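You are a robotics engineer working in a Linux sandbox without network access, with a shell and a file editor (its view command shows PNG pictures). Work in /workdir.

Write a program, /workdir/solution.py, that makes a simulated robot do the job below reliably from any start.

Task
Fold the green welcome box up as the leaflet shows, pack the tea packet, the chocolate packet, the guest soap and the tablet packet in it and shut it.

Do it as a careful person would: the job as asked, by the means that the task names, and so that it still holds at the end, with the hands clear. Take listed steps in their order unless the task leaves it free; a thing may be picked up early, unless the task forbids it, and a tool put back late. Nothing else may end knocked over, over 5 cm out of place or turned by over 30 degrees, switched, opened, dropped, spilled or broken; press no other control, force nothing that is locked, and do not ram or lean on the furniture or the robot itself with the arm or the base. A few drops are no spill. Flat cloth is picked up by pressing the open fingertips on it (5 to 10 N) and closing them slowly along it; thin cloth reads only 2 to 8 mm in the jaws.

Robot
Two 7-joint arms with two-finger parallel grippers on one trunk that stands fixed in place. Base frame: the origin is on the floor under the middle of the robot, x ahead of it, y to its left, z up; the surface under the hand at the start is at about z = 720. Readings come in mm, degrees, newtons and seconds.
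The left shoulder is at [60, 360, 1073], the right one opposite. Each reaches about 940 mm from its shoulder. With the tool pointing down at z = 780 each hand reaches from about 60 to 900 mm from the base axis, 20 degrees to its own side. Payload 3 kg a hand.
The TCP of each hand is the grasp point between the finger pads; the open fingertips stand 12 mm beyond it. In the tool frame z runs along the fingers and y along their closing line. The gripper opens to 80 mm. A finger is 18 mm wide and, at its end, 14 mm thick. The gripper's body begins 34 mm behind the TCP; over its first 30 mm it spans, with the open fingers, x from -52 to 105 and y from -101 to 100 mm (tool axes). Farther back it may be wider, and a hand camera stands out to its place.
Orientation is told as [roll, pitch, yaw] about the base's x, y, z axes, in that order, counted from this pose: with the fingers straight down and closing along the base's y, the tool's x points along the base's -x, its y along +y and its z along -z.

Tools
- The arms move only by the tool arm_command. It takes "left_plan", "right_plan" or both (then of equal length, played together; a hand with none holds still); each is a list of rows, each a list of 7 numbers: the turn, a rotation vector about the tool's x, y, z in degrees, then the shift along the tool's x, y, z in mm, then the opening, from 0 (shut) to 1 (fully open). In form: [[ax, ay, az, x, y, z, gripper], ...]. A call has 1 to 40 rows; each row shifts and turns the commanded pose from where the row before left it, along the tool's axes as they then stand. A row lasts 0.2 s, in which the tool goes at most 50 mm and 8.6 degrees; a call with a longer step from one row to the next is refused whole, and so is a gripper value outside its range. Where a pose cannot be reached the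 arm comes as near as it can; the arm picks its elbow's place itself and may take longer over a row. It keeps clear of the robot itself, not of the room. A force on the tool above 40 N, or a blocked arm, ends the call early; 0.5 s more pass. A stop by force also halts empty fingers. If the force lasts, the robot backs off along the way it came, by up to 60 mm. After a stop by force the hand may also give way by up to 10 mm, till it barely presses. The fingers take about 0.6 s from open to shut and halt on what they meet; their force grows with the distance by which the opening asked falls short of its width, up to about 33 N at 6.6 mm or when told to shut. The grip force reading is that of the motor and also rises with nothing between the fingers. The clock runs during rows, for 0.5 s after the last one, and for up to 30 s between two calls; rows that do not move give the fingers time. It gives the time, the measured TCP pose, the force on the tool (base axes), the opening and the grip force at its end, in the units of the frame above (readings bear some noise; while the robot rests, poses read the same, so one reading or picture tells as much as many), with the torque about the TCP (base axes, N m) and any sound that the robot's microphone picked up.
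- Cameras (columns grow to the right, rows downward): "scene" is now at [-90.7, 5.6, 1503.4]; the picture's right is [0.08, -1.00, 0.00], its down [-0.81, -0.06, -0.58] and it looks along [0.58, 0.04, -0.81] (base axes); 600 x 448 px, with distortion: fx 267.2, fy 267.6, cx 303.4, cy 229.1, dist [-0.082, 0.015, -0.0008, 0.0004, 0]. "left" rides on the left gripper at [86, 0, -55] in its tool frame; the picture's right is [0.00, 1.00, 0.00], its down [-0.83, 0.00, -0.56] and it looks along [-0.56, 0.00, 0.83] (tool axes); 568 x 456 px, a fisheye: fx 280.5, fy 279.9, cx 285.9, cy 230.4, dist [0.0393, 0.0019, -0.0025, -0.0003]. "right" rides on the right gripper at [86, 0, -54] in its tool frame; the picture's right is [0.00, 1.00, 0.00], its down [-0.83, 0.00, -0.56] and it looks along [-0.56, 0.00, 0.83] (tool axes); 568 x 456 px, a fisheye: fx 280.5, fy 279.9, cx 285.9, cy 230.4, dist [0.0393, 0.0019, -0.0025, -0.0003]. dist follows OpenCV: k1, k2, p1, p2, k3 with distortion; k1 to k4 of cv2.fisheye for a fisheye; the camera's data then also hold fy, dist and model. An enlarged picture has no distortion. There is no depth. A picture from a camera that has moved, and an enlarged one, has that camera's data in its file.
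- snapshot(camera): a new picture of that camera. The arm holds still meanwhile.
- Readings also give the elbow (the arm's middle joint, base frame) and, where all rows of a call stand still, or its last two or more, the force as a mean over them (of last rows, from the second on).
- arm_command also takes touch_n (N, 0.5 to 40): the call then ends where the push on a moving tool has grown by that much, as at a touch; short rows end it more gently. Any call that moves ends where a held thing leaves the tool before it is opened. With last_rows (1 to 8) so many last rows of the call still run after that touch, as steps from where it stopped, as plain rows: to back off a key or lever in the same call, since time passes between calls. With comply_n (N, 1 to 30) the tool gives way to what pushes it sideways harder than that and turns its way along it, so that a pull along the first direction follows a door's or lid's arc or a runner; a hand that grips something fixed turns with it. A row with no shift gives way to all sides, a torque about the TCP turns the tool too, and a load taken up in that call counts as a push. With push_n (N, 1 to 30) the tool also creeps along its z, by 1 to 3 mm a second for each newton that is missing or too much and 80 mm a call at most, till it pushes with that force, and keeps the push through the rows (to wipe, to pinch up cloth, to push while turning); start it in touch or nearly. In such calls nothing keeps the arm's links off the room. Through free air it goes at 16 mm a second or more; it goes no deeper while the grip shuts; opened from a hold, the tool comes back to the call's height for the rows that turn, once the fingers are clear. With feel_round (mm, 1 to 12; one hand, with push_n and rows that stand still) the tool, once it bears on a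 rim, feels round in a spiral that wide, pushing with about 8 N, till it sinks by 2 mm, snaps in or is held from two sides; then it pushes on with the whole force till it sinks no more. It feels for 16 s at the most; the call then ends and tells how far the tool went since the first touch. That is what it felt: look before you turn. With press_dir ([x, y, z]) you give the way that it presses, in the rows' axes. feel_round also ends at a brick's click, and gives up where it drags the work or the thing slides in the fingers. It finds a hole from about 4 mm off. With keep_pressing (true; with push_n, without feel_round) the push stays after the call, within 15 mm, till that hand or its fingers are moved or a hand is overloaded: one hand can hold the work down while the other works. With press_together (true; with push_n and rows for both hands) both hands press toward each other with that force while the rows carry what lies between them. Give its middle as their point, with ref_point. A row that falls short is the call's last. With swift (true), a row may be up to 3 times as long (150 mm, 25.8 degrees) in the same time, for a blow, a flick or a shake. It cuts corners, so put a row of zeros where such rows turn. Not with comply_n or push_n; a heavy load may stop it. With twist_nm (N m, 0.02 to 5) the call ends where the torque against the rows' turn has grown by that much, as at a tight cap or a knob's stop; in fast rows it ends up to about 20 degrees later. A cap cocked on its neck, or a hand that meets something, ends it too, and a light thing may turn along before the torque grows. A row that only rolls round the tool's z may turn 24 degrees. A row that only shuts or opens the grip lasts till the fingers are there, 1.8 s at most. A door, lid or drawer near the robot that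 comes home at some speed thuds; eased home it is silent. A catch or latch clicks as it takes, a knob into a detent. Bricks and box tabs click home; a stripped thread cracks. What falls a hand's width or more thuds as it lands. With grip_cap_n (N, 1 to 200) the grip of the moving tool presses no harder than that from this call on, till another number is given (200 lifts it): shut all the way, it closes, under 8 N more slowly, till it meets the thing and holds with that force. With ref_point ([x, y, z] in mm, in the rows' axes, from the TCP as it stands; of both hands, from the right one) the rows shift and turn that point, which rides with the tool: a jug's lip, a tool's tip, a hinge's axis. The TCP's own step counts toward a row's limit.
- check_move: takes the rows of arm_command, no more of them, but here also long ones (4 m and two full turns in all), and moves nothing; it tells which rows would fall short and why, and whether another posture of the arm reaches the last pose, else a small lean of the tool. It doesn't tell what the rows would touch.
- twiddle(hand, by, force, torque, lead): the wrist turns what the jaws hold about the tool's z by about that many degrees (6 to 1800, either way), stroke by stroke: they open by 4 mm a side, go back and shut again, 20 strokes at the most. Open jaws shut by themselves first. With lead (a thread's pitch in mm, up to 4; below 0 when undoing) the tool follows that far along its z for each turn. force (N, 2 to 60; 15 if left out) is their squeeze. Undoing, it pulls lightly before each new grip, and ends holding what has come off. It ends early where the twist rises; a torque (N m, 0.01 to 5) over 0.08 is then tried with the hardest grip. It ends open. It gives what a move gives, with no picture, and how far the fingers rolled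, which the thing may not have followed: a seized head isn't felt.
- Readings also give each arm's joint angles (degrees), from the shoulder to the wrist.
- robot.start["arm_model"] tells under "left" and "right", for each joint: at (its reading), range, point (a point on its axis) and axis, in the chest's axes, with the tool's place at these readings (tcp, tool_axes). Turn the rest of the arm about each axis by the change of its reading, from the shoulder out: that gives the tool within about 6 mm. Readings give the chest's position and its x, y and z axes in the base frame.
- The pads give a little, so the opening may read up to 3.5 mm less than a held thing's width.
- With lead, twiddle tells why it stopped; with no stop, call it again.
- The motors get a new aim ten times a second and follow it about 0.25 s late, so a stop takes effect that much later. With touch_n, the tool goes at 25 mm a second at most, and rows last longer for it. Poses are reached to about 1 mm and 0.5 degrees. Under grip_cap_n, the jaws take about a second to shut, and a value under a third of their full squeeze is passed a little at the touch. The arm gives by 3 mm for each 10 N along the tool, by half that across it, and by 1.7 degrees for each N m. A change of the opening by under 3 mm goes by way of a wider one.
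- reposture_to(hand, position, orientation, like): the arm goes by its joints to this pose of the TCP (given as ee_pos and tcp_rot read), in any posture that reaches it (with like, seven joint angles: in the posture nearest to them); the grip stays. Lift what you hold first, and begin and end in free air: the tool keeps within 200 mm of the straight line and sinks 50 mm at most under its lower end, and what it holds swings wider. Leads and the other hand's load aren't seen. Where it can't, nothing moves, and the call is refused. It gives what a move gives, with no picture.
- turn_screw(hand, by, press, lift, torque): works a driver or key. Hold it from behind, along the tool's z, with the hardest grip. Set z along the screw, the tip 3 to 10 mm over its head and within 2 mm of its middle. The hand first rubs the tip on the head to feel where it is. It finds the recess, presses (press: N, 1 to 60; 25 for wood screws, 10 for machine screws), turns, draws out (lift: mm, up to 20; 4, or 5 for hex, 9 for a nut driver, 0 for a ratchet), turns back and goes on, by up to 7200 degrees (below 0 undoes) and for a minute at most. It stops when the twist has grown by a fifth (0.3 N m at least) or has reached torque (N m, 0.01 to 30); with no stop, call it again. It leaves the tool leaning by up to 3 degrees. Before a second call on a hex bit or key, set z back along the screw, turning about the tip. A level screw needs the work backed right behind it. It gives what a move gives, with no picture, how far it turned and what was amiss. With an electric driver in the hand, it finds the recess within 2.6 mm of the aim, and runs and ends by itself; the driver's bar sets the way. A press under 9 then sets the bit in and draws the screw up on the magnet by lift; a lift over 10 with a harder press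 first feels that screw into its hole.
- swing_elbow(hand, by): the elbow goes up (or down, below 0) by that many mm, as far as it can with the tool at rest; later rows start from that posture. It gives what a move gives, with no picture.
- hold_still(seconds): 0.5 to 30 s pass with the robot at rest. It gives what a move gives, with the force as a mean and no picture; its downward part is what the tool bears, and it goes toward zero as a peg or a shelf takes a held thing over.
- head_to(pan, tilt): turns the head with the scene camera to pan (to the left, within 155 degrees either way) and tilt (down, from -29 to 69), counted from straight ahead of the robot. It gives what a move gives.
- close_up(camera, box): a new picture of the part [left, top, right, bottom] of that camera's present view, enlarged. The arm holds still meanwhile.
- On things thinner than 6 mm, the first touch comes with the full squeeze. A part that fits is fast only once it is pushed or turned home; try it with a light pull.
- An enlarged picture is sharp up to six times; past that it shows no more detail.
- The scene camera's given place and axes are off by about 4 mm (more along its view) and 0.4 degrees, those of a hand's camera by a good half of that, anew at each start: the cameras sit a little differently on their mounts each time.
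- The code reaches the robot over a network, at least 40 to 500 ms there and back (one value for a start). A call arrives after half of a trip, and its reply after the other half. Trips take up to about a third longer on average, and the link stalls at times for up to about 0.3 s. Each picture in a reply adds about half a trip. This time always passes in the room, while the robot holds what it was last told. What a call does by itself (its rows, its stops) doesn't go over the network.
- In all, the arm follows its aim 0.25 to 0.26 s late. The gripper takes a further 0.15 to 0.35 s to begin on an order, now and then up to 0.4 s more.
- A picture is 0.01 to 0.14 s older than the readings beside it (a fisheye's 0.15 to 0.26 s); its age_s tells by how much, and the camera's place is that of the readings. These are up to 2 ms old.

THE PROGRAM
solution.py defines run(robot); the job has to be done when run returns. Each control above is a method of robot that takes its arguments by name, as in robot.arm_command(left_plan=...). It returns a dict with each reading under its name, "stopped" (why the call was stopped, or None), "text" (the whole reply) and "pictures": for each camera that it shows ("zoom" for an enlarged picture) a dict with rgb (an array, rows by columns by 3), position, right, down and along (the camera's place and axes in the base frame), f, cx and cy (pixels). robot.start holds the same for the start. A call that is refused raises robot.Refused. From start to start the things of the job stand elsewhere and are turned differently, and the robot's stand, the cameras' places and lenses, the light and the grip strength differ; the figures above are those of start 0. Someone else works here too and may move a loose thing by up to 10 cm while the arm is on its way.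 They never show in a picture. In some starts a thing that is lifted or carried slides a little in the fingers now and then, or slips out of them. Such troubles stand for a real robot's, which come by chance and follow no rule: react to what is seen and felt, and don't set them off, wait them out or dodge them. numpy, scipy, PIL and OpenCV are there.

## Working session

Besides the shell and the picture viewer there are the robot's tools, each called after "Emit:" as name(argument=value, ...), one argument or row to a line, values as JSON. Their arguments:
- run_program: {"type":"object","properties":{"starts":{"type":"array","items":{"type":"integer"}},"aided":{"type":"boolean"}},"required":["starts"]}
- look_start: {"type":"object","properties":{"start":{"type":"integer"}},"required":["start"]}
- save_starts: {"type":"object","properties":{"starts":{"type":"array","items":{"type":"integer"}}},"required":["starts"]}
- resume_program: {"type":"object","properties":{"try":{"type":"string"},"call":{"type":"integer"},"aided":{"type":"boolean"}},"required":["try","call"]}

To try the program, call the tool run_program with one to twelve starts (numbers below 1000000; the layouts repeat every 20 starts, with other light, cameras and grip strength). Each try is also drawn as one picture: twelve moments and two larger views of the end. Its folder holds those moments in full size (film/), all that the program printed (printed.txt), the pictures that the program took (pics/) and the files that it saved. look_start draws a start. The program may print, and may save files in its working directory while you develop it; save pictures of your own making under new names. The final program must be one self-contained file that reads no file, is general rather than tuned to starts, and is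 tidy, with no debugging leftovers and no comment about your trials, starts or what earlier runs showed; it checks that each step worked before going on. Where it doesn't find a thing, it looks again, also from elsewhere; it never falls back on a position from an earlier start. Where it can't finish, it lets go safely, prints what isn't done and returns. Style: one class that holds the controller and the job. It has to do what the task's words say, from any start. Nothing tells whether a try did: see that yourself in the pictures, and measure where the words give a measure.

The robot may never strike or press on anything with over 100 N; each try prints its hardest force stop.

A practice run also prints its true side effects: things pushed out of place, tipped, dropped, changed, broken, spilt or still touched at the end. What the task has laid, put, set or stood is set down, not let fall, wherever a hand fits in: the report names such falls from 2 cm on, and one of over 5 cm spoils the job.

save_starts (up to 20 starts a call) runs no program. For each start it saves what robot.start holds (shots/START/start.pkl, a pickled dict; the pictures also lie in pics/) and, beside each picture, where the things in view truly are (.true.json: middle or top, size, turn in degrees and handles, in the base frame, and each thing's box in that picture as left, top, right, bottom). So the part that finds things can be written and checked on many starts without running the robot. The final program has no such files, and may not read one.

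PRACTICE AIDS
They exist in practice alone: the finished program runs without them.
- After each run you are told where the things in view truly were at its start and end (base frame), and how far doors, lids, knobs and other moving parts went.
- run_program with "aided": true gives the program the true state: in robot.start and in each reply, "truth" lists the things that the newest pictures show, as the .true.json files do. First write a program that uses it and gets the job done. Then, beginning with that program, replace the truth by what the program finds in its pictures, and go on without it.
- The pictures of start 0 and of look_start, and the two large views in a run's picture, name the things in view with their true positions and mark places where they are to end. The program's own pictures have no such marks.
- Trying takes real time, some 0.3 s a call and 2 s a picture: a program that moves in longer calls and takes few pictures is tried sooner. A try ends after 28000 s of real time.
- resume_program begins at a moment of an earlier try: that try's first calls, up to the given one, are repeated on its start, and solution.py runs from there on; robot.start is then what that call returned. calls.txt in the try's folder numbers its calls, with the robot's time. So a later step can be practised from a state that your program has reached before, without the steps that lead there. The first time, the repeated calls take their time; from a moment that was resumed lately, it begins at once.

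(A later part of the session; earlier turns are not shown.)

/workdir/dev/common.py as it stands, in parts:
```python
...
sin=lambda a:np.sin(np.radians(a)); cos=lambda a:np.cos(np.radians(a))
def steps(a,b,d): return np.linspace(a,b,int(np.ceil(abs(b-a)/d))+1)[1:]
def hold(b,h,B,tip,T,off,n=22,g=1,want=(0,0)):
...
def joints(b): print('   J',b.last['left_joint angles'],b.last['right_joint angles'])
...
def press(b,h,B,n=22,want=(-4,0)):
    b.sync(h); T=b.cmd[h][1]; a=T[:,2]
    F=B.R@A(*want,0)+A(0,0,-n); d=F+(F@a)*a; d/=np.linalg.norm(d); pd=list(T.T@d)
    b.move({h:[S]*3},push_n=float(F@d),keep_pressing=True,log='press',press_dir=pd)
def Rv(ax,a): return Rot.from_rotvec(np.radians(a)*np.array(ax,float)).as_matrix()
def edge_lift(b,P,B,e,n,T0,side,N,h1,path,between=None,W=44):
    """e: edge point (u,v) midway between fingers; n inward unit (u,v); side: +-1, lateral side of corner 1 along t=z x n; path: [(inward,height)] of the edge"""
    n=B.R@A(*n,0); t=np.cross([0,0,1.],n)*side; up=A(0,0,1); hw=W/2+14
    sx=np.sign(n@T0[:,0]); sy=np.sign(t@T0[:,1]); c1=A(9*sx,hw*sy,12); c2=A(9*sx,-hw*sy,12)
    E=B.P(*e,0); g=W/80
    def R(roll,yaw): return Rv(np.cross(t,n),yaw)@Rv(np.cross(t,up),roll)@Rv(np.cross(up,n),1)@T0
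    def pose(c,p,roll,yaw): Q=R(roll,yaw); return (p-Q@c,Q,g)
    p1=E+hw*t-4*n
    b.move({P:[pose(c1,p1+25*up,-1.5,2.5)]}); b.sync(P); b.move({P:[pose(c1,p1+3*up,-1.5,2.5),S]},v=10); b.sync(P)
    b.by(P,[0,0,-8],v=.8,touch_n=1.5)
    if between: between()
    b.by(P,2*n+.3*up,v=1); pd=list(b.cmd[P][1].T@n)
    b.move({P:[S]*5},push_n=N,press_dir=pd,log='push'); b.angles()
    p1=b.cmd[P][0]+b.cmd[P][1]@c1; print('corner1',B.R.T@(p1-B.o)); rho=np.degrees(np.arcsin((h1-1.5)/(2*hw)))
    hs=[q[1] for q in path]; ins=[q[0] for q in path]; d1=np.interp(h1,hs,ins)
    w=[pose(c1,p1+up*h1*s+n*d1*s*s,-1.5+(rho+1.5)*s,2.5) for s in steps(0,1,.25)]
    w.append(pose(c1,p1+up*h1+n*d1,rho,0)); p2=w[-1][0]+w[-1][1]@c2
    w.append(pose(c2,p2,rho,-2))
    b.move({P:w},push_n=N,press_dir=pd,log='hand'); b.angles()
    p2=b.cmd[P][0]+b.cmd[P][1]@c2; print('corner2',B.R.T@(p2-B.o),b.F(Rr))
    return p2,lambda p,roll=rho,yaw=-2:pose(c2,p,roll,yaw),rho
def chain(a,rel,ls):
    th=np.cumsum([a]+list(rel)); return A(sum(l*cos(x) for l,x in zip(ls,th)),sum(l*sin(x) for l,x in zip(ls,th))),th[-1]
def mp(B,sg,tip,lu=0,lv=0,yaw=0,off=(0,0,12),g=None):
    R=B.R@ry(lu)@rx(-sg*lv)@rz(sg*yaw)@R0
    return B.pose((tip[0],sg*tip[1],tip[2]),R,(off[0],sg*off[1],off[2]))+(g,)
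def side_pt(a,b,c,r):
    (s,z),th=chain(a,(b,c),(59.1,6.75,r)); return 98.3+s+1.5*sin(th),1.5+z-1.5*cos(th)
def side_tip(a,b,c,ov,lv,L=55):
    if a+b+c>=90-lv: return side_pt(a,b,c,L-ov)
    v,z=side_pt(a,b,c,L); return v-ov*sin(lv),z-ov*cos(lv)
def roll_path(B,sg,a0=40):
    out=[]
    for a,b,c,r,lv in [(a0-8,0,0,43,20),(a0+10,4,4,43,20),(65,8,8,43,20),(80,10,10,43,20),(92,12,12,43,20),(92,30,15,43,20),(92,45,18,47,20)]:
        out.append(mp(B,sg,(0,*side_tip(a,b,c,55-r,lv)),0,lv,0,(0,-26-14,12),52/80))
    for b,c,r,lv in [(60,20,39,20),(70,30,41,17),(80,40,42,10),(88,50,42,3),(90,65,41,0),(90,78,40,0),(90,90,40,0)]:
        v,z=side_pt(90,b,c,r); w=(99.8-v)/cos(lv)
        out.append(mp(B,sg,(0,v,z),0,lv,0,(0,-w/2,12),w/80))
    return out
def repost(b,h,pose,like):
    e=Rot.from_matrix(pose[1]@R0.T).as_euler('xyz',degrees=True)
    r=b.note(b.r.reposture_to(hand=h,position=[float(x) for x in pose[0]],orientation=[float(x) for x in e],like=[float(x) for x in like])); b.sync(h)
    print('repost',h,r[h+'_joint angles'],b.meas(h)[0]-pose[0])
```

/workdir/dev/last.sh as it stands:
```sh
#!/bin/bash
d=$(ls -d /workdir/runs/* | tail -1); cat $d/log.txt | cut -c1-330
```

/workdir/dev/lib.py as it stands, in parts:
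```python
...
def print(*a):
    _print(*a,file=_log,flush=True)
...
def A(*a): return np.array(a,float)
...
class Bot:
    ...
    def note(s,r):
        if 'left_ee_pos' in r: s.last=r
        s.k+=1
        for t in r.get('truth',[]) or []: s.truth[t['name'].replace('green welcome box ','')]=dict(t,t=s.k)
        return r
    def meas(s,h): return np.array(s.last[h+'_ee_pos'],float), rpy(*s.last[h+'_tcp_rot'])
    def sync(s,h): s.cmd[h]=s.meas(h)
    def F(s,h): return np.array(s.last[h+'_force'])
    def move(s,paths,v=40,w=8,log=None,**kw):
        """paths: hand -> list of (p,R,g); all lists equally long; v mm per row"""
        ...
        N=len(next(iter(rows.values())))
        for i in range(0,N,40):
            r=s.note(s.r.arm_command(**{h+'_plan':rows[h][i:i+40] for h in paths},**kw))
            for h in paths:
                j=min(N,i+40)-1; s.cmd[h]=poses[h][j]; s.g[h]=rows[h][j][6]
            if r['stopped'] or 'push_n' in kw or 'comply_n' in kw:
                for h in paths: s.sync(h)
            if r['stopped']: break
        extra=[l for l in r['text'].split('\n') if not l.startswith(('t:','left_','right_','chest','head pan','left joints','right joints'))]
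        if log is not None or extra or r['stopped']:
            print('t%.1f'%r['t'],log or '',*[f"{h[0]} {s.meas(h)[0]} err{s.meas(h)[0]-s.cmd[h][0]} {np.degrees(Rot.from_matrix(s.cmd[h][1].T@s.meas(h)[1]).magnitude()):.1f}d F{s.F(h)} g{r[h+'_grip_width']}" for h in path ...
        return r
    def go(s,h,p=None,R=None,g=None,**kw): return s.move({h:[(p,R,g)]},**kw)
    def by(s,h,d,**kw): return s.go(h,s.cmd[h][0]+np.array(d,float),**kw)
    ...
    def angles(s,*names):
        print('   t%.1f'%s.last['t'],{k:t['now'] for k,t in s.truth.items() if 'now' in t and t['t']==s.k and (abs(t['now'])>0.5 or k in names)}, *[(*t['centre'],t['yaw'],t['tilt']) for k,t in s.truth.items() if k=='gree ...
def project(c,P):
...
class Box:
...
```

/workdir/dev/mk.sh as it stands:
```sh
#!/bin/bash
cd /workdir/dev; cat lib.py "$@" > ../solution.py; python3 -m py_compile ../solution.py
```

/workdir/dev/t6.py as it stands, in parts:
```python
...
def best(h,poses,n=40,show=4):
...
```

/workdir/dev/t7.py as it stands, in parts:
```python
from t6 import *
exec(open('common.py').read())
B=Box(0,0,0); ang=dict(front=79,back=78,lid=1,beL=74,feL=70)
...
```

```bash
cd /workdir/dev; cat ../runs/045_start0/calls.txt | tail -21 | tr '\n' ';'; python3 - <<'E'
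import json,glob,numpy as np
for i in range(20):
    T={}
    for f in glob.glob(f'../shots/{i}/pics/*.true.json')+glob.glob(f'../shots/{i}/*.true.json'):
        d=json.load(open(f)); d=d if isinstance(d,list) else d.get('things',d)
        for t in d: T[t['name']]=t
    s=f'{i:2d}'
    for k in ('green welcome box','welcome box leaflet','tea packet','chocolate packet','guest soap','tablet packet'):
        t=T.get(k); s+=' | '+(f"{k.split()[-2][:4]} {t['centre'][0]:.0f},{t['centre'][1]:.0f},{t['yaw']:.0f}" if t else '-')
    print(s, [k for k in T if 'welcome' not in k and 'packet' not in k and 'soap' not in k])
print(T['welcome box leaflet'])
E
ls ../shots/0 ../shots/0/pics
```

```text
94 201.6 s arm_command;95 202.7 s arm_command;96 207.0 s reposture_to;97 208.0 s arm_command;98 212.0 s arm_command;99 213.3 s arm_command;100 214.7 s arm_command;101 216.4 s arm_command;102 217.4 s arm_command;103 218.7 s arm_command;104 220.0 s arm_command;105 221.4 s arm_command;106 222.6 s arm_command;107 224.3 s arm_command;108 226.1 s arm_command;109 228.2 s arm_command;110 230.0 s arm_command;111 231.6 s arm_command;112 233.5 s arm_command;113 235.7 s arm_command;114 236.8 s arm_command; 0 | welc 365,25,-89 | box 800,-64,-91 | tea 620,201,140 | choc 545,311,-176 | gues 633,-224,-53 | tabl 533,-238,161 []
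 1 | welc 361,70,-114 | box 769,-225,-104 | tea 567,378,121 | choc 639,247,138 | gues 503,-205,59 | tabl 530,-331,-112 []
 2 | welc 381,96,-106 | box 794,-136,-86 | tea 498,412,168 | choc 720,413,-51 | gues 502,-192,30 | tabl 526,-272,15 []
 3 | welc 447,24,-6 | - | tea 718,220,105 | choc 698,352,2 | gues 469,-322,5 | tabl 593,-278,77 []
 4 | welc 476,-33,-92 | - | tea 737,202,171 | choc 468,262,173 | gues 642,-229,-175 | tabl 617,-404,-101 []
 5 | welc 442,71,-75 | - | tea 597,322,-56 | choc 723,311,63 | gues 610,-280,101 | tabl 581,-174,103 []
 6 | welc 438,25,-97 | box 834,-119,-89 | tea 692,171,-146 | choc 473,399,-131 | gues 496,-295,-28 | tabl 620,-210,-171 []
 7 | welc 641,92,92 | - | tea 540,380,142 | choc 645,400,-111 | gues 526,-193,-166 | tabl 615,-268,-122 []
 8 | welc 393,-62,-67 | box 870,-160,-89 | tea 507,260,89 | choc 724,283,-67 | gues 561,-303,106 | tabl 702,-162,-157 []
 9 | welc 434,-92,-86 | - | tea 526,177,147 | choc 458,288,-129 | gues 690,-287,-161 | tabl 594,-333,-96 []
10 | welc 415,107,-75 | - | tea 519,490,60 | choc 635,354,-44 | gues 547,-264,20 | tabl 651,-122,-61 []
11 | welc 443,59,-69 | - | tea 682,323,-108 | choc 568,380,99 | gues 658,-321,-31 | tabl 426,-278,-104 []
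12 | welc 517,94,-179 | - | tea 739,242,36 | choc 695,355,87 | gues 454,-287,80 | tabl 648,-322,-163 []
13 | welc 448,-17,-67 | - | tea 810,327,42 | choc 526,257,-111 | gues 423,-284,25 | tabl 655,-161,167 []
14 | welc 552,18,144 | box 915,-136,-89 | tea 598,398,12 | choc 641,224,-158 | gues 625,-278,164 | tabl 633,-381,102 []
15 | welc 410,65,-116 | - | tea 461,333,80 | choc 666,268,15 | gues 597,-244,63 | tabl 660,-127,-139 []
16 | welc 407,154,-118 | box 859,-94,-91 | tea 747,225,-20 | choc 734,387,163 | gues 510,-237,168 | tabl 639,-219,-38 []
17 | welc 399,-21,-125 | - | tea 759,87,-25 | choc 570,213,15 | gues 357,-351,-148 | tabl 610,-309,-149 []
18 | welc 479,52,149 | - | tea 775,272,-168 | choc 467,513,-101 | gues 573,-247,114 | tabl 694,-150,153 []
19 | welc 388,-46,-114 | - | tea 751,8,37 | choc 566,209,19 | gues 464,-316,26 | tabl 560,-308,61 []
../shots/0:
pics
start.pkl

../shots/0/pics:
000_left.json
000_left.png
000_left.true.json
000_right.json
000_right.png
000_right.true.json
000_scene.json
000_scene.png
000_scene.true.jsonTraceback (most recent call last):
  File "<stdin>", line 11, in <module>
KeyError: 'welcome box leaflet'
```

View /workdir/all.png

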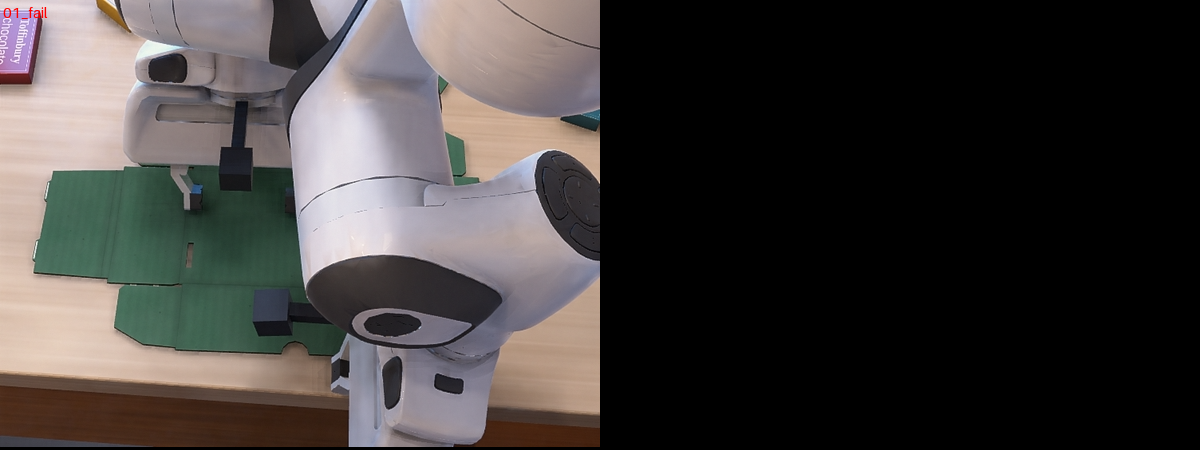

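```bash
cd /workdir/dev; python3 - <<'E'
s=open('common.py').read()
s=s.replace("def edge_lift(b,P,B,e,n,T0,side,N,h1,path,between=None,W=44):","def edge_lift(b,P,B,e,n,T0,side,N,h1,path,between=None,W=44,bias=2.5,end=-2):")
a=s.index("def edge_lift"); e=s.index("def chain")
t=s[a:e].replace(",2.5)",",bias)").replace("    w.append(pose(c1,p1+up*h1+n*d1,rho,0)); p2=w[-1][0]+w[-1][1]@c2\n    w.append(pose(c2,p2,rho,-2))\n    b.move({P:w},push_n=N,press_dir=pd,log='hand'); b.angles()\n",
"""    b.move({P:w},push_n=N,press_dir=pd,log='lift1',v=3); b.angles(); p1=b.cmd[P][0]+b.cmd[P][1]@c1
    w=[pose(c1,p1,rho,end+2)]; p2=w[-1][0]+w[-1][1]@c2
    w.append(pose(c2,p2,rho,end))
    b.move({P:w},push_n=N,press_dir=pd,log='hand',w=2); b.angles()
""").replace("yaw=-2:","yaw=end:")
open('common.py','w').write(s[:a]+t+s[e:])
s=open('lib.py').read()
s=s.replace("extra=[l for l in r['text'].split('\\n') if not l.startswith(('t:',","extra=[l for l in r['text'].split('\\n') if l and not l.startswith(('stops so','t:',")
s=s.replace("{k:t['now'] for k,t in s.truth.items() if 'now' in t and t['t']==s.k and (abs(t['now'])>0.5 or k in names)}","' '.join(''.join(w[:2] for w in k.split())+':%.0f'%t['now'] for k,t in sorted(s.truth.items()) if 'now' in t and t['t']==s.k and (abs(t['now'])>1.3 or k in names))")
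open('lib.py','w').write(s)
E
cat > e29.py <<'E'
def run(robot):
    b=Bot(robot); B=Box(373.5,23.3,-.3); H,P=Rr,L
    b.by(P,[0,80,80]); b.sync(P)
    for k in range(2): b.go(H,b.meas(H)[0]+A(0,0,10),v=3); b.sync(H)
    pin=lambda B,z,g,u=-56.5:mp(B,-1,(u,45,z),0,10,-90,g=g)
    b.move({H:[mp(B,-1,(0,200,110),0,20,-90,(9,0,12),1),pin(B,100,.6,-62)]},log='H'); b.sync(H); joints(b)
    b.move({H:[pin(B,25,.6,-60),pin(B,25,.6,-57)]},v=15); b.go(H,g=0,log='pinch'); b.angles()
    B=Box(465,0,0)
    b.move({H:[pin(B,25,0),S]},v=15,log='shift'); b.angles(); b.sync(H); b.move({H:[pin(B,25,0),S]},v=15,log='shift'); b.angles()
    repost(b,P,mp(B,1,(0,245,130),0,0,-90),[30,20,0,145,0,25,-60])
    ls=(59.1,6.75,55); ed=lambda a:chain(a,A(.5,.45)*min(a,14),ls)[0]
    aa=np.arange(0,30.1,1.); path=[(120.85-ed(a)[0],ed(a)[1]) for a in aa]; N=5; h1=15
    p2,pose,rho=edge_lift(b,P,B,(-11,219.2),(0,-1),B.T(-90),1,N,h1,path,between=lambda:press(b,H,B,14,(0,0)),W=22,bias=8,end=2)
    hs=[q[1] for q in path]; a1=np.interp(h1,hs,aa); n=B.R@A(0,-1,0); pd=list(b.cmd[P][1].T@n)
    w=[pose(p2+n*(ed(a1)[0]-ed(a)[0])+A(0,0,1)*(ed(a)[1]-h1)) for a in steps(a1,20,2)]
    r=b.move({P:w},push_n=N,press_dir=pd,log='to20',v=10); b.angles()
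    c2=A(-9,-25,12); q=B.R.T@(b.cmd[P][0]+b.cmd[P][1]@c2-B.o); print('c2',q,'nom',side_tip(20,7,6,14,0,58))
    if r['stopped'] or b.truth['left outer wall']['now']<5: return
    a0=20
    for a in (40,60,82):
        r=b.move({P:[mp(B,1,(q[0],*side_tip(t,7,6,14,0,58)),-np.interp(t,[20,60],[rho,22]),0,-92,c2) for t in steps(a0,a,4)]},v=12,log=f'to{a}'); b.angles(); a0=a
        if r['stopped']: return
    b.move({P:[mp(B,1,(q[0],*side_tip(t,0,0,14,0,58)),-22,0,-92,c2) for t in steps(82,34,8)]},v=25,log='back'); b.by(P,[10,20,40]); b.angles(); joints(b)
E
./mk.sh common.py e29.py
```

```text
(no output)
```

Emit:
resume_program(
  try="044_start0",
  call=94,
  aided=true,
)

```text
start 0: the program ran to its end; ended at 243 s after 23 calls; force stops 0; side effects: wb box front is still touched; picture: runs/046_start0/film.png
truly, at the start (base frame, mm): green welcome box middle [365.0, 25.0, 721.0], turned -89.0 degrees; tea packet middle [620.0, 201.0, 731.0], turned 140.0 degrees; green welcome box inside top [369.0, 25.0, 723.0], turned -89.0 degrees; chocolate packet middle [545.0, 311.0, 728.0], turned -176.0 degrees; guest soap middle [633.0, -224.0, 729.0], turned -53.0 degrees; tablet packet middle [533.0, -238.0, 729.0], turned 161.0 degrees; green welcome box right lid wing middle [539.0, -80.0, 721.0], turned to 0.0 degrees (shut 90.0, open 0.0); green welcome box right back ear middle [453.0, -93.0, 721.0], turned to 0.0 degrees (shut 90.0, open 0.0); welcome box leaflet middle [800.0, -64.0, 853.0], turned -91.0 degrees; green welcome box right inner wall middle [370.0, -169.0, 721.0], turned to 0.0 degrees (shut 90.0, open 0.0); green welcome box left back ear middle [447.0, 147.0, 721.0], turned to 0.0 degrees (shut 90.0, open 0.0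); green welcome box right wall top middle [369.0, -136.0, 721.0], turned to 0.0 degrees (shut 90.0, open 0.0); green welcome box left lid wing middle [533.0, 138.0, 721.0], turned to 0.0 degrees (shut 90.0, open 0.0); green welcome box left inner wall middle [360.0, 218.0, 721.0], turned to 0.0 degrees (shut 90.0, open 0.0); green welcome box left wall top middle [361.0, 185.0, 721.0], turned to 0.0 degrees (shut 90.0, open 0.0); green welcome box right outer wall middle [368.0, -103.0, 721.0], turned to -0.0 degrees (shut 90.0, open 0.0)
truly, at the end (base frame, mm): green welcome box middle [465.0, -1.0, 721.0], turned -90.0 degrees; tea packet middle [620.0, 201.0, 731.0], turned 140.0 degrees; green welcome box inside top [469.0, -1.0, 723.0], turned -90.0 degrees; tablet packet middle [549.0, -246.0, 729.0], turned 157.0 degrees; green welcome box front wall middle [409.0, -1.0, 751.0], turned to 89.9 degrees (shut 90.0, open 0.0); green welcome box right front ear middle [408.0, -121.0, 750.0], turned to -0.9 degrees (shut 90.0, open 0.0); green welcome box right outer wall middle [465.0, -129.0, 722.0], turned to 0.1 degrees (shut 90.0, open 0.0); green welcome box left inner wall middle [466.0, 192.0, 728.0], turned to -0.1 degrees (shut 90.0, open 0.0); green welcome box back wall middle [532.0, -1.0, 749.0], turned to 69.4 degrees (shut 90.0, open 0.0); green welcome box right wall top middle [465.0, -162.0, 722.0], turned to -0.3 degrees (shut 90.0, open 0.0); green welcome box left wall top middle [466.0, 160.0, 722.0], turned to 10.2 degrees (shut 90.0, open 0.0); green welcome box right back ear middle [532.0, -121.0, 748.0], turned to -1.2 degrees (shut 90.0, open 0.0); green welcome box left front ear middle [432.0, 104.0, 750.0], turned to 65.9 degrees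 (shut 90.0, open 0.0); green welcome box left outer wall middle [465.0, 127.0, 722.0], turned to 0.0 degrees (shut 90.0, open 0.0); green welcome box left lid wing middle [562.0, 108.0, 829.0], turned to 0.0 degrees (shut 90.0, open 0.0); green welcome box left back ear middle [509.0, 101.0, 756.0], turned to 73.9 degrees (shut 90.0, open 0.0)
truly, parts that move: green welcome box right lid wing turns from 90 (shut) to 0 (open) degrees: 0 at the start, 0 to 0.1 on the way, 0.1 at the end; green welcome box right back ear turns from 90 (shut) to 0 (open) degrees: 0 at the start, -1.2 to 0 on the way, -1.2 at the end; green welcome box right inner wall turns from 90 (shut) to 0 (open) degrees: 0 at the start, 0 to 0.7 on the way, 0.3 at the end; green welcome box left back ear turns from 90 (shut) to 0 (open) degrees: 0 at the start, 0 to 74 on the way, 73.9 at the end; green welcome box right wall top turns from 90 (shut) to 0 (open) degrees: 0 at the start, -0.7 to 0 on the way, -0.3 at the end; green welcome box left lid wing turns from 90 (shut) to 0 (open) degrees: 0 at the start, 0 to 0 on the way, 0 at the end; green welcome box left inner wall turns from 90 (shut) to 0 (open) degrees: 0 at the start, -0.1 to 13.4 on the way, -0.1 at the end; green welcome box left wall top turns from 90 (shut) to 0 (open) degrees: 0 at the start, 0 to 14.5 on the way, 10.2 at the end
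```

```bash
cd /workdir/dev; ./last.sh
```

```text
t208.9 H r [310.  -24.9 832.4] err[-1.3 -1.4  0.6] 0.3d F[ 0.9 -0.4 -0.4] g48.1 
   J [104.2, -44.6, -83.8, 145.6, 149.9, -32.6, -137.5] [-16.3, 18.9, 57.4, 154.4, -43.4, 12.1, -8.6]
t212.2 pinch r [316.4 -22.1 756.5] err[ 0.1  1.4 -0.3] 0.6d F[ 0.6  0.4 -0.1] g2.5 
   t212.2 bawa:69 frwa:90 lebaea:74 lefrea:66 (373.0, 24.0, 722.0, -90.0, 0)
t214.4 shift r [409.7 -45.7 756.6] err[ 1.2  1.4 -0.2] 0.3d F[-1.2 -1.   6.8] g2.5 
   t214.4 bawa:68 frwa:90 lebaea:74 lefrea:66 (466.0, 0.0, 722.0, -90.0, 0)
t215.5 shift r [408.  -46.6 756.4] err[-0.5  0.5 -0.4] 0.2d F[0.2 0.2 0.3] g2.5 
   t215.5 bawa:69 frwa:90 lebaea:74 lefrea:66 (464.0, -1.0, 722.0, -90.0, 0)
repost left [29.8, 3.0, -13.5, 152.5, 1.7, 24.5, -75.4] [ 0.  -0.7  0.2]
t224.7  l [456.1 236.2 733. ] err[0. 0. 0.] 0.0d F[-0.2 -0.5  0.5] g22.0 stopped in row 3 (left hand): F changed by as much as was asked; the c
t225.9 press r [408.3 -46.5 756.2] err[0. 0. 0.] 0.0d F[-2.6 -3.4 13.9] g2.5 
t228.8 push l [456.7 231.9 733.6] err[0. 0. 0.] 0.0d F[-0.1  3.8  0.2] g22.0 
   t228.8 bawa:69 frwa:90 lebaea:74 lefrea:66 (465.0, -1.0, 721.0, -90.0, 0)
corner1 [ 14.9 219.9   0.7]
t230.2 lift1 l [454.7 230.8 741.1] err[0. 0. 0.] 0.0d F[-0.2  4.7  0. ] g22.1 
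   t230.2 bawa:69 frwa:90 lebaea:74 lefrea:66 leinwa:3 leouwa:4 lewato:4 (465.0, -1.0, 721.0, -90.0, 0)
t231.5 hand l [453.7 230.  741.7] err[0. 0. 0.] 0.0d F[1.3 4.7 0.2] g21.9 
   t231.5 bawa:69 frwa:90 lebaea:74 lefrea:66 leinwa:4 leouwa:4 lewato:4 (465.0, -1.0, 721.0, -90.0, 0)
corner2 [-32.4 222.1   3.2] [-1.2 -2.3 14.1]
t233.7 to20 l [453.8 219.3 779.8] err[0. 0. 0.] 0.0d F[-0.4  2.  -0.6] g21.9 
   t233.7 bawa:69 frwa:89 lebaea:74 lefrea:66 leinwa:13 leouwa:8 lewato:14 (465.0, -1.0, 721.0, -90.0, 0)
c2 [-32.4 211.2  41.5] nom (np.float64(209.3099794200758), np.float64(41.1088845227424))
t235.4 to40 l [451.5 190.6 814. ] err[-1.2 -1.8 -1.4] 0.3d F[-0.3  0.7  0.2] g21.9 
   t235.4 bawa:69 frwa:90 lebaea:74 lefrea:66 lewato:10 (465.0, -1.0, 721.0, -90.0, 0)
t237.8 to60 l [451.5 155.2 839.6] err[-0.1 -1.8 -0.9] 0.3d F[-0.1 -0.7  0.2] g21.9 
   t237.8 bawa:69 frwa:90 lebaea:74 lefrea:66 lewato:10 (465.0, -1.0, 721.0, -90.0, 0)
t239.6 to82 l [452.8 111.9 851.5] err[ 1.2 -0.5  0.2] 0.3d F[-0.5 -0.6 -0.2] g21.9 
   t239.6 bawa:69 frwa:90 lebaea:74 lefrea:66 lewato:10 (465.0, -1.0, 721.0, -90.0, 0)
t241.7 back l [452.1 208.8 795.1] err[ 0.5 -1.1 -1. ] 0.3d F[ 0.9 -0.5  0.6] g21.9 
   t242.7 bawa:69 frwa:90 lefrea:66 lewato:10 (465.0, -1.0, 721.0, -90.0, 0)
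   J [53.2, 12.6, -26.0, 161.7, 21.4, -13.4, -84.8] [-3.2, 35.2, 32.1, 139.1, -57.0, 10.3, -10.5]
```

```bash
cd /workdir/dev; grep -n "231\.[0-9] s" ../runs/046_start0/calls.txt; cat > e30.py <<'E'
def run(robot):
    b=Bot(robot); B=Box(465,-1,0); H,P=Rr,L
    c2=A(-9,-25,12); Q=b.cmd[P][1]; q=B.R.T@(b.cmd[P][0]+Q@c2-B.o); ov=17-q[2]; rho=15.7
    al0=np.degrees(np.arctan2(15.5,q[1]-98.3)); r0=np.hypot(15.5,q[1]-98.3); print(q,al0,r0)
    def pt(al):
        r=r0-np.interp(al,[al0,22],[0,5.5]); lu=np.interp(al,[25,60],[rho,22])
        return mp(B,1,(q[0],98.3+r*cos(al),1.5+r*sin(al)-ov),-lu,0,-92,c2)
    a0=al0
    for a in (15,25,40,60,80,97):
        r=b.move({P:[pt(t) for t in steps(a0,a,3)]+[S,S]},v=12,log=f'to{a}'); b.angles(); a0=a
        if r['stopped']: return
    b.note(robot.hold_still(seconds=3)); b.angles()
    b.move({P:[pt(t) for t in steps(97,45,8)]},v=25,log='back'); b.angles(); b.by(P,[10,30,30]); b.angles(); joints(b)
E
./mk.sh common.py e30.py
```

```text
111:111 231.5 s arm_command
```

Emit:
resume_program(
  try="046_start0",
  call=111,
  aided=true,
)

```text
start 0: the program ran to its end; ended at 251 s after 9 calls; force stops 0; side effects: wb box front is still touched; picture: runs/047_start0/film.png
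truly, at the start (base frame, mm): green welcome box middle [365.0, 25.0, 721.0], turned -89.0 degrees; tea packet middle [620.0, 201.0, 731.0], turned 140.0 degrees; green welcome box inside top [369.0, 25.0, 723.0], turned -89.0 degrees; chocolate packet middle [545.0, 311.0, 728.0], turned -176.0 degrees; guest soap middle [633.0, -224.0, 729.0], turned -53.0 degrees; tablet packet middle [533.0, -238.0, 729.0], turned 161.0 degrees; green welcome box right lid wing middle [539.0, -80.0, 721.0], turned to 0.0 degrees (shut 90.0, open 0.0); green welcome box right back ear middle [453.0, -93.0, 721.0], turned to 0.0 degrees (shut 90.0, open 0.0); welcome box leaflet middle [800.0, -64.0, 853.0], turned -91.0 degrees; green welcome box right inner wall middle [370.0, -169.0, 721.0], turned to 0.0 degrees (shut 90.0, open 0.0); green welcome box left back ear middle [447.0, 147.0, 721.0], turned to 0.0 degrees (shut 90.0, open 0.0); green welcome box right wall top middle [369.0, -136.0, 721.0], turned to 0.0 degrees (shut 90.0, open 0.0); green welcome box left lid wing middle [533.0, 138.0, 721.0], turned to 0.0 degrees (shut 90.0, open 0.0); green welcome box left inner wall middle [360.0, 218.0, 721.0], turned to 0.0 degrees (shut 90.0, open 0.0); green welcome box left wall top middle [361.0, 185.0, 721.0], turned to 0.0 degrees (shut 90.0, open 0.0); green welcome box right outer wall middle [368.0, -103.0, 721.0], turned to -0.0 degrees (shut 90.0, open 0.0)
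truly, at the end (base frame, mm): green welcome box middle [466.0, -1.0, 721.0], turned -90.0 degrees; tea packet middle [620.0, 201.0, 731.0], turned 140.0 degrees; green welcome box inside top [470.0, -1.0, 723.0], turned -90.0 degrees; tablet packet middle [548.0, -247.0, 729.0], turned 156.0 degrees; green welcome box front wall middle [409.0, -1.0, 751.0], turned to 90.0 degrees (shut 90.0, open 0.0); green welcome box right front ear middle [409.0, -121.0, 750.0], turned to -0.9 degrees (shut 90.0, open 0.0); green welcome box right outer wall middle [465.0, -129.0, 722.0], turned to 0.1 degrees (shut 90.0, open 0.0); green welcome box left inner wall middle [466.0, 191.0, 732.0], turned to 1.3 degrees (shut 90.0, open 0.0); green welcome box left wall top middle [466.0, 160.0, 723.0], turned to 16.2 degrees (shut 90.0, open 0.0); green welcome box back wall middle [533.0, -1.0, 749.0], turned to 69.0 degrees (shut 90.0, open 0.0); green welcome box right wall top middle [465.0, -162.0, 722.0], turned to -0.3 degrees (shut 90.0, open 0.0); green welcome box right back ear middle [533.0, -121.0, 748.0], turned to -1.1 degrees (shut 90.0, open 0.0); green welcome box left front ear middle [432.0, 104.0, 750.0], turned to 65.9 degrees (shut 90.0, open 0.0); green welcome box left outer wall middle [466.0, 127.0, 722.0], turned to 0.0 degrees (shut 90.0, open 0.0); green welcome box left lid wing middle [563.0, 108.0, 829.0], turned to 0.0 degrees (shut 90.0, open 0.0); green welcome box left back ear middle [510.0, 101.0, 756.0], turned to 73.9 degrees (shut 90.0, open 0.0)
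truly, parts that move: green welcome box right lid wing turns from 90 (shut) to 0 (open) degrees: 0 at the start, 0 to 0.1 on the way, 0.1 at the end; green welcome box right back ear turns from 90 (shut) to 0 (open) degrees: 0 at the start, -1.2 to 0 on the way, -1.1 at the end; green welcome box right inner wall turns from 90 (shut) to 0 (open) degrees: 0 at the start, 0 to 0.7 on the way, 0.3 at the end; green welcome box left back ear turns from 90 (shut) to 0 (open) degrees: 0 at the start, 0 to 74 on the way, 73.9 at the end; green welcome box right wall top turns from 90 (shut) to 0 (open) degrees: 0 at the start, -0.7 to 0 on the way, -0.3 at the end; green welcome box left lid wing turns from 90 (shut) to 0 (open) degrees: 0 at the start, 0 to 0 on the way, 0 at the end; green welcome box left inner wall turns from 90 (shut) to 0 (open) degrees: 0 at the start, 0 to 15.6 on the way, 1.3 at the end; green welcome box left wall top turns from 90 (shut) to 0 (open) degrees: 0 at the start, 0 to 40.1 on the way, 16.2 at the end
```

```bash
cd /workdir/dev; ./last.sh
```

```text
[-32.2 223.    2.5] 7.084323121714127 125.67911616803983
t233.1 to15 l [453.8 224.7 757.6] err[-0.1  0.7  0.5] 0.3d F[-0.7  5.1  1.6] g22.3 
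   t233.1 bawa:69 frwa:90 lebaea:74 lefrea:66 leinwa:12 leouwa:3 lewato:12 (465.0, -1.0, 721.0, -90.0, 0)
t235.0 to25 l [453.7 214.  776.4] err[-0.2 -0.3  0.2] 0.3d F[0.7 3.8 0.6] g21.8 
   t235.0 bawa:69 frwa:90 lebaea:74 lefrea:66 leinwa:16 leouwa:6 lewato:23 (465.0, -1.0, 722.0, -90.0, 0)
t237.0 to40 l [452.1 196.3 803.1] err[-0.9 -1.2 -0.5] 0.5d F[ 0.   2.1 -0.1] g22.2 
   t237.0 bawa:69 frwa:89 lebaea:74 lefrea:66 leinwa:15 leouwa:9 lewato:40 (465.0, -1.0, 721.0, -90.0, 0)
t239.5 to60 l [451.8 164.3 832.1] err[ 0.1 -1.2  0.4] 0.3d F[ 0.8 -0.1  0. ] g22.1 
   t239.5 bawa:69 frwa:90 lebaea:74 lefrea:66 lewato:16 (465.0, -1.0, 721.0, -90.0, 0)
t242.0 to80 l [451.4 125.2 845.3] err[-0.3 -1.1 -0.6] 0.3d F[-0.6 -1.  -0.2] g22.1 
   t242.0 bawa:69 frwa:90 lebaea:74 lefrea:66 lewato:16 (465.0, -1.0, 721.0, -90.0, 0)
t244.3 to97 l [450.9  90.  846.2] err[-0.8 -0.8 -0.7] 0.3d F[ 0.4 -0.1  0.6] g22.1 
   t244.3 bawa:69 frwa:90 lebaea:74 lefrea:66 lewato:16 (465.0, -1.0, 721.0, -90.0, 0)
   t247.9 bawa:69 frwa:90 lebaea:74 lefrea:66 lewato:16 (466.0, -1.0, 721.0, -90.0, 0)
t249.9 back l [452.5 189.8 812.3] err[-0.2 -0.6  0.7] 0.2d F[0. 0. 1.] g22.1 
   t249.9 bawa:69 frwa:90 lebaea:74 lefrea:66 lewato:16 (466.0, -1.0, 721.0, -90.0, 0)
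   t251.0 bawa:69 frwa:90 lefrea:66 lewato:16 (466.0, -1.0, 721.0, -90.0, 0)
   J [60.9, 11.6, -32.1, 160.0, 25.2, -7.4, -87.5] [-3.5, 35.3, 32.4, 139.0, -56.7, 10.7, -10.9]
```

```bash
cd /workdir/dev; cat > steps.py <<'E'
BACK_EAR=[(76,190,45,0,35,-75),(76,136,30,0,35,-75),(52,140,28,0,30,-74),(38,136,31,0,29,-67),(26,126,32,0,27,-56),(18,113,32,0,23,-44),(15,97,32,-1,20,-32),(17,82,32,-4,17,-20),(25,66,35,-8,20,-8)]
FRONT_EAR=[(-85,175,50,-18,30,20),(-82,131,28,-18,30,20),(-62.6,129.6,31.7,-15,30,18.5),(-50.7,124.8,34.5,-11,30,16.5),(-41,116,36.7,-7,30,13),(-31,105,38,-3,30,5),(-20,93,38,0,30,0),(-19,80,37.6,0,30,0),(-26,67,36.3,0,30,0)]
HAND={1:L,-1:Rr}
def fork(B,sg,u,v,z,lu,lv,yaw): return mp(B,sg,(u,v,z),lu,lv,yaw,(0,40,12),1)
def pinch_pose(B,sg,a,r,g,v=45): return mp(B,sg,(-56.5-r*cos(a),v,1.5+r*sin(a)),a-90,10,-90,g=g)
def unpress(b,h,dz=10):
    z=b.meas(h)[0][2]+dz
    for k in range(3):
        b.sync(h); r=b.go(h,A(*b.meas(h)[0][:2],z),v=3)
        if not r['stopped']: break
    b.sync(h)
def side_hold(b,B,sg):
    h=HAND[sg]; p=mp(B,sg,(0,190,80),0,20,-90,(9,0,12),1)
    repost(b,h,p,[10,35,15,145,-50,0,-30])
    hold(b,h,B,(0,sg*190),p[1],(9,0,12),n=24)
def ears(b,B,sg):
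    h=HAND[sg]; F=lambda w:fork(B,sg,*w)
    b.go(h,g=1); repost(b,h,F((76,215,90,0,35,-75)),[50,22,-36,142,79,47,-132])
    r=b.move({h:[F(w) for w in BACK_EAR]},v=14,log='be'); b.note(b.r.hold_still(seconds=3)); b.angles(); joints(b)
    b.move({h:[F(w) for w in BACK_EAR[:-5:-1]]+[F((26,150,50,0,27,-56)),F((10,180,110,0,27,-30)),F((-85,180,90,-18,30,20))]},v=25,log='out'); b.angles(); b.sync(h); joints(b)
    r=b.move({h:[F(w) for w in FRONT_EAR]},v=14,log='fe'); b.note(b.r.hold_still(seconds=3)); b.angles(); joints(b)
    b.move({h:[F(w) for w in FRONT_EAR[:-4:-1]]+[F((-22,120,42,0,30,0)),F((-22,150,110,0,20,0))]},v=25,log='out'); b.angles(); b.sync(h)
E
cat > e31.py <<'E'
def run(robot):
    b=Bot(robot); B=Box(373,23.3,-.5); H,P=Rr,L
    b.by(P,[0,0,25]); b.by(P,[-40,250,0]); b.sync(P)
    unpress(b,H)
    b.move({H:[mp(B,-1,(0,200,110),0,20,-90,(9,0,12),1),pinch_pose(B,-1,85,100,.6)]},log='H'); b.sync(H)
    b.move({H:[pinch_pose(B,-1,85,24,.6)]},v=15); b.go(H,g=0,log='pinch'); b.angles()
    B=Box(465,0,0)
    b.move({H:[pinch_pose(B,-1,85,24,0),S]},v=15,log='shift'); b.sync(H); b.move({H:[pinch_pose(B,-1,85,24,0),S]},v=15,log='shift'); b.angles()
    b.go(H,g=.6); b.move({H:[pinch_pose(B,-1,85,100,.6),mp(B,-1,(-30,180,110),0,10,-90,g=1)]}); b.angles(); b.sync(H)
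    side_hold(b,B,-1); ears(b,B,1); unpress(b,H); b.by(H,[0,-20,90]); b.sync(H)
    side_hold(b,B,1); ears(b,B,-1); unpress(b,P); b.by(P,[0,20,90]); b.angles()
E
./mk.sh common.py steps.py e31.py; cat > t8.py <<'E'
from t6 import *
exec(open('common.py').read()); exec(open('steps.py').read())
B=Box(465,0,0)
print('be'); best(L,[fork(B,1,*w) for w in BACK_EAR+FRONT_EAR],80,3)
print('hold'); best(L,[mp(B,1,(0,190,z),0,20,-90,(9,0,12),1) for z in (80,3)],80,3)
print('pinch'); best(L,[pinch_pose(B,1,a,r,0) for a,r in ((80,100),(70,24),(90,24))],80,3)
print('roll'); best(L,roll_path(B,1),80,3)
print('lift'); best(L,[mp(B,1,(-36,*side_pt(a,5,5,43)),-lu,0,-90,(-9,-36,12),.55) for a,lu in ((0,0),(5,15),(40,20),(80,20))],80,3)
E
python3 t8.py
```

```text
be
margin 21 travel 152 [  40.   26.  -24.  136.   84.   43. -133.] [ 52.  25. -11. 135.  92.  26. -45.] elbow [ 242.  253. 1322.] sv 0.21
margin 21 travel 153 [  39.   26.  -23.  136.   84.   43. -133.] [ 51.  25. -10. 135.  92.  26. -45.] elbow [ 242.  255. 1323.] sv 0.20
margin 21 travel 156 [  36.   26.  -20.  136.   83.   42. -132.] [ 47.  24.  -7. 135.  91.  25. -45.] elbow [ 245.  262. 1324.] sv 0.20
hold
margin 29 travel 18 [  52.   16.  -27.  145.   68.   27. -128.] [  47.   31.  -21.  138.   86.   28. -143.] elbow [ 187.  259. 1356.] sv 0.27
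margin 29 travel 18 [  51.   16.  -26.  145.   68.   27. -127.] [  46.   30.  -20.  138.   86.   27. -143.] elbow [ 188.  261. 1357.] sv 0.27
margin 29 travel 18 [  49.   16.  -24.  145.   67.   27. -127.] [  45.   30.  -18.  138.   85.   27. -143.] elbow [ 189.  263. 1357.] sv 0.26
pinch
margin 29 travel 54 [-46.  63.  77. 145. -98.  53.  11.] [-39.  68.  64. 136. -92.  47.   3.] elbow [ 319.  514. 1199.] sv 0.41
margin 27 travel 107 [-15.  22.  47. 147. -70.  12.   5.] [ -7.  36.  35. 139. -60.  13.  -9.] elbow [ 238.  346. 1346.] sv 0.16
margin 26 travel 124 [ -5.  18.  38. 148. -63.   8.   1.] [ -2.  34.  32. 140. -54.  10. -13.] elbow [ 224.  325. 1353.] sv 0.13
roll
margin 28 travel 38 [-75.  69.  64. 143. -85.  40.  57.] [-39.  65.  64. 130. -85.  55.  84.] elbow [ 212.  638. 1153.] sv 0.37
margin 28 travel 60 [ 39.  22. -20. 144.  76.  27. -52.] [ 66.  33. -27. 135.  44.  21.   2.] elbow [ 227.  262. 1336.] sv 0.24
margin 28 travel 60 [ 39.  22. -20. 144.  76.  27. -52.] [ 66.  33. -27. 135.  44.  21.   2.] elbow [ 227.  262. 1336.] sv 0.24
lift
margin 24 travel 31 [-59.  65.  64. 139. -92.  55. -15.] [-54.  55.  81. 145. -99.  57.   7.] elbow [ 281.  580. 1171.] sv 0.42
margin 27 travel 60 [-33.  39.  41. 140. -71.  26. -20.] [-20.  15.  45. 146. -76.  18.   5.] elbow [ 295.  450. 1281.] sv 0.18
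margin 27 travel 61 [-33.  38.  41. 140. -70.  25. -21.] [-19.  14.  44. 146. -76.  18.   5.] elbow [ 295.  448. 1282.] sv 0.18
```

Emit:
resume_program(
  try="041_start0",
  call=80,
  aided=true,
)

```text
start 0: the program ran to its end; ended at 267 s after 43 calls; force stops 1, the hardest at 40 N; side effects: none; picture: runs/048_start0/film.png
truly, at the start (base frame, mm): green welcome box middle [365.0, 25.0, 721.0], turned -89.0 degrees; tea packet middle [620.0, 201.0, 731.0], turned 140.0 degrees; green welcome box inside top [369.0, 25.0, 723.0], turned -89.0 degrees; chocolate packet middle [545.0, 311.0, 728.0], turned -176.0 degrees; guest soap middle [633.0, -224.0, 729.0], turned -53.0 degrees; tablet packet middle [533.0, -238.0, 729.0], turned 161.0 degrees; green welcome box right lid wing middle [539.0, -80.0, 721.0], turned to 0.0 degrees (shut 90.0, open 0.0); green welcome box right back ear middle [453.0, -93.0, 721.0], turned to 0.0 degrees (shut 90.0, open 0.0); welcome box leaflet middle [800.0, -64.0, 853.0], turned -91.0 degrees; green welcome box right inner wall middle [370.0, -169.0, 721.0], turned to 0.0 degrees (shut 90.0, open 0.0); green welcome box left back ear middle [447.0, 147.0, 721.0], turned to 0.0 degrees (shut 90.0, open 0.0); green welcome box right wall top middle [369.0, -136.0, 721.0], turned to 0.0 degrees (shut 90.0, open 0.0); green welcome box left lid wing middle [533.0, 138.0, 721.0], turned to 0.0 degrees (shut 90.0, open 0.0); green welcome box left inner wall middle [360.0, 218.0, 721.0], turned to 0.0 degrees (shut 90.0, open 0.0); green welcome box left wall top middle [361.0, 185.0, 721.0], turned to 0.0 degrees (shut 90.0, open 0.0); green welcome box right outer wall middle [368.0,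 -103.0, 721.0], turned to -0.0 degrees (shut 90.0, open 0.0)
truly, at the end (base frame, mm): green welcome box middle [465.0, -2.0, 721.0], turned -90.0 degrees; tea packet middle [620.0, 201.0, 731.0], turned 140.0 degrees; green welcome box inside top [469.0, -2.0, 723.0], turned -90.0 degrees; chocolate packet middle [545.0, 311.0, 728.0], turned -176.0 degrees; guest soap middle [633.0, -224.0, 729.0], turned -53.0 degrees; tablet packet middle [549.0, -246.0, 729.0], turned 156.0 degrees; green welcome box right front ear middle [423.0, -102.0, 756.0], turned to 77.8 degrees (shut 90.0, open 0.0); green welcome box left inner wall middle [465.0, 192.0, 722.0], turned to 0.2 degrees (shut 90.0, open 0.0); green welcome box left wall top middle [465.0, 159.0, 722.0], turned to -0.3 degrees (shut 90.0, open 0.0); green welcome box right back ear middle [508.0, -102.0, 756.0], turned to 76.2 degrees (shut 90.0, open 0.0); green welcome box right lid wing middle [560.0, -110.0, 830.0], turned to 0.1 degrees (shut 90.0, open 0.0); green welcome box left outer wall middle [465.0, 126.0, 722.0], turned to 0.0 degrees (shut 90.0, open 0.0); green welcome box left front ear middle [423.0, 99.0, 756.0], turned to 76.5 degrees (shut 90.0, open 0.0); green welcome box right outer wall middle [465.0, -130.0, 722.0], turned to 0.0 degrees (shut 90.0, open 0.0); green welcome box left back ear middle [509.0, 100.0, 756.0], turned to 74.6 degrees (shut 90.0, open 0.0); green welcome box left lid wing middle [561.0, 107.0, 829.0], turned to 0.0 degrees (shut 90.0, open 0.0)
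truly, parts that move: green welcome box right lid wing turns from 90 (shut) to 0 (open) degrees: 0 at the start, 0 to 0.1 on the way, 0.1 at the end; green welcome box right back ear turns from 90 (shut) to 0 (open) degrees: 0 at the start, -1.2 to 134.1 on the way, 76.2 at the end; green welcome box right inner wall turns from 90 (shut) to 0 (open) degrees: 0 at the start, 0 to 0.8 on the way, 0.2 at the end; green welcome box left back ear turns from 90 (shut) to 0 (open) degrees: 0 at the start, -1.2 to 131.5 on the way, 74.6 at the end; green welcome box right wall top turns from 90 (shut) to 0 (open) degrees: 0 at the start, -0.7 to 0 on the way, -0.2 at the end; green welcome box left lid wing turns from 90 (shut) to 0 (open) degrees: 0 at the start, 0 to 0 on the way, 0 at the end; green welcome box left inner wall turns from 90 (shut) to 0 (open) degrees: 0 at the start, 0 to 0.6 on the way, 0.2 at the end; green welcome box left wall top turns from 90 (shut) to 0 (open) degrees: 0 at the start, -0.5 to 0 on the way, -0.3 at the end
```

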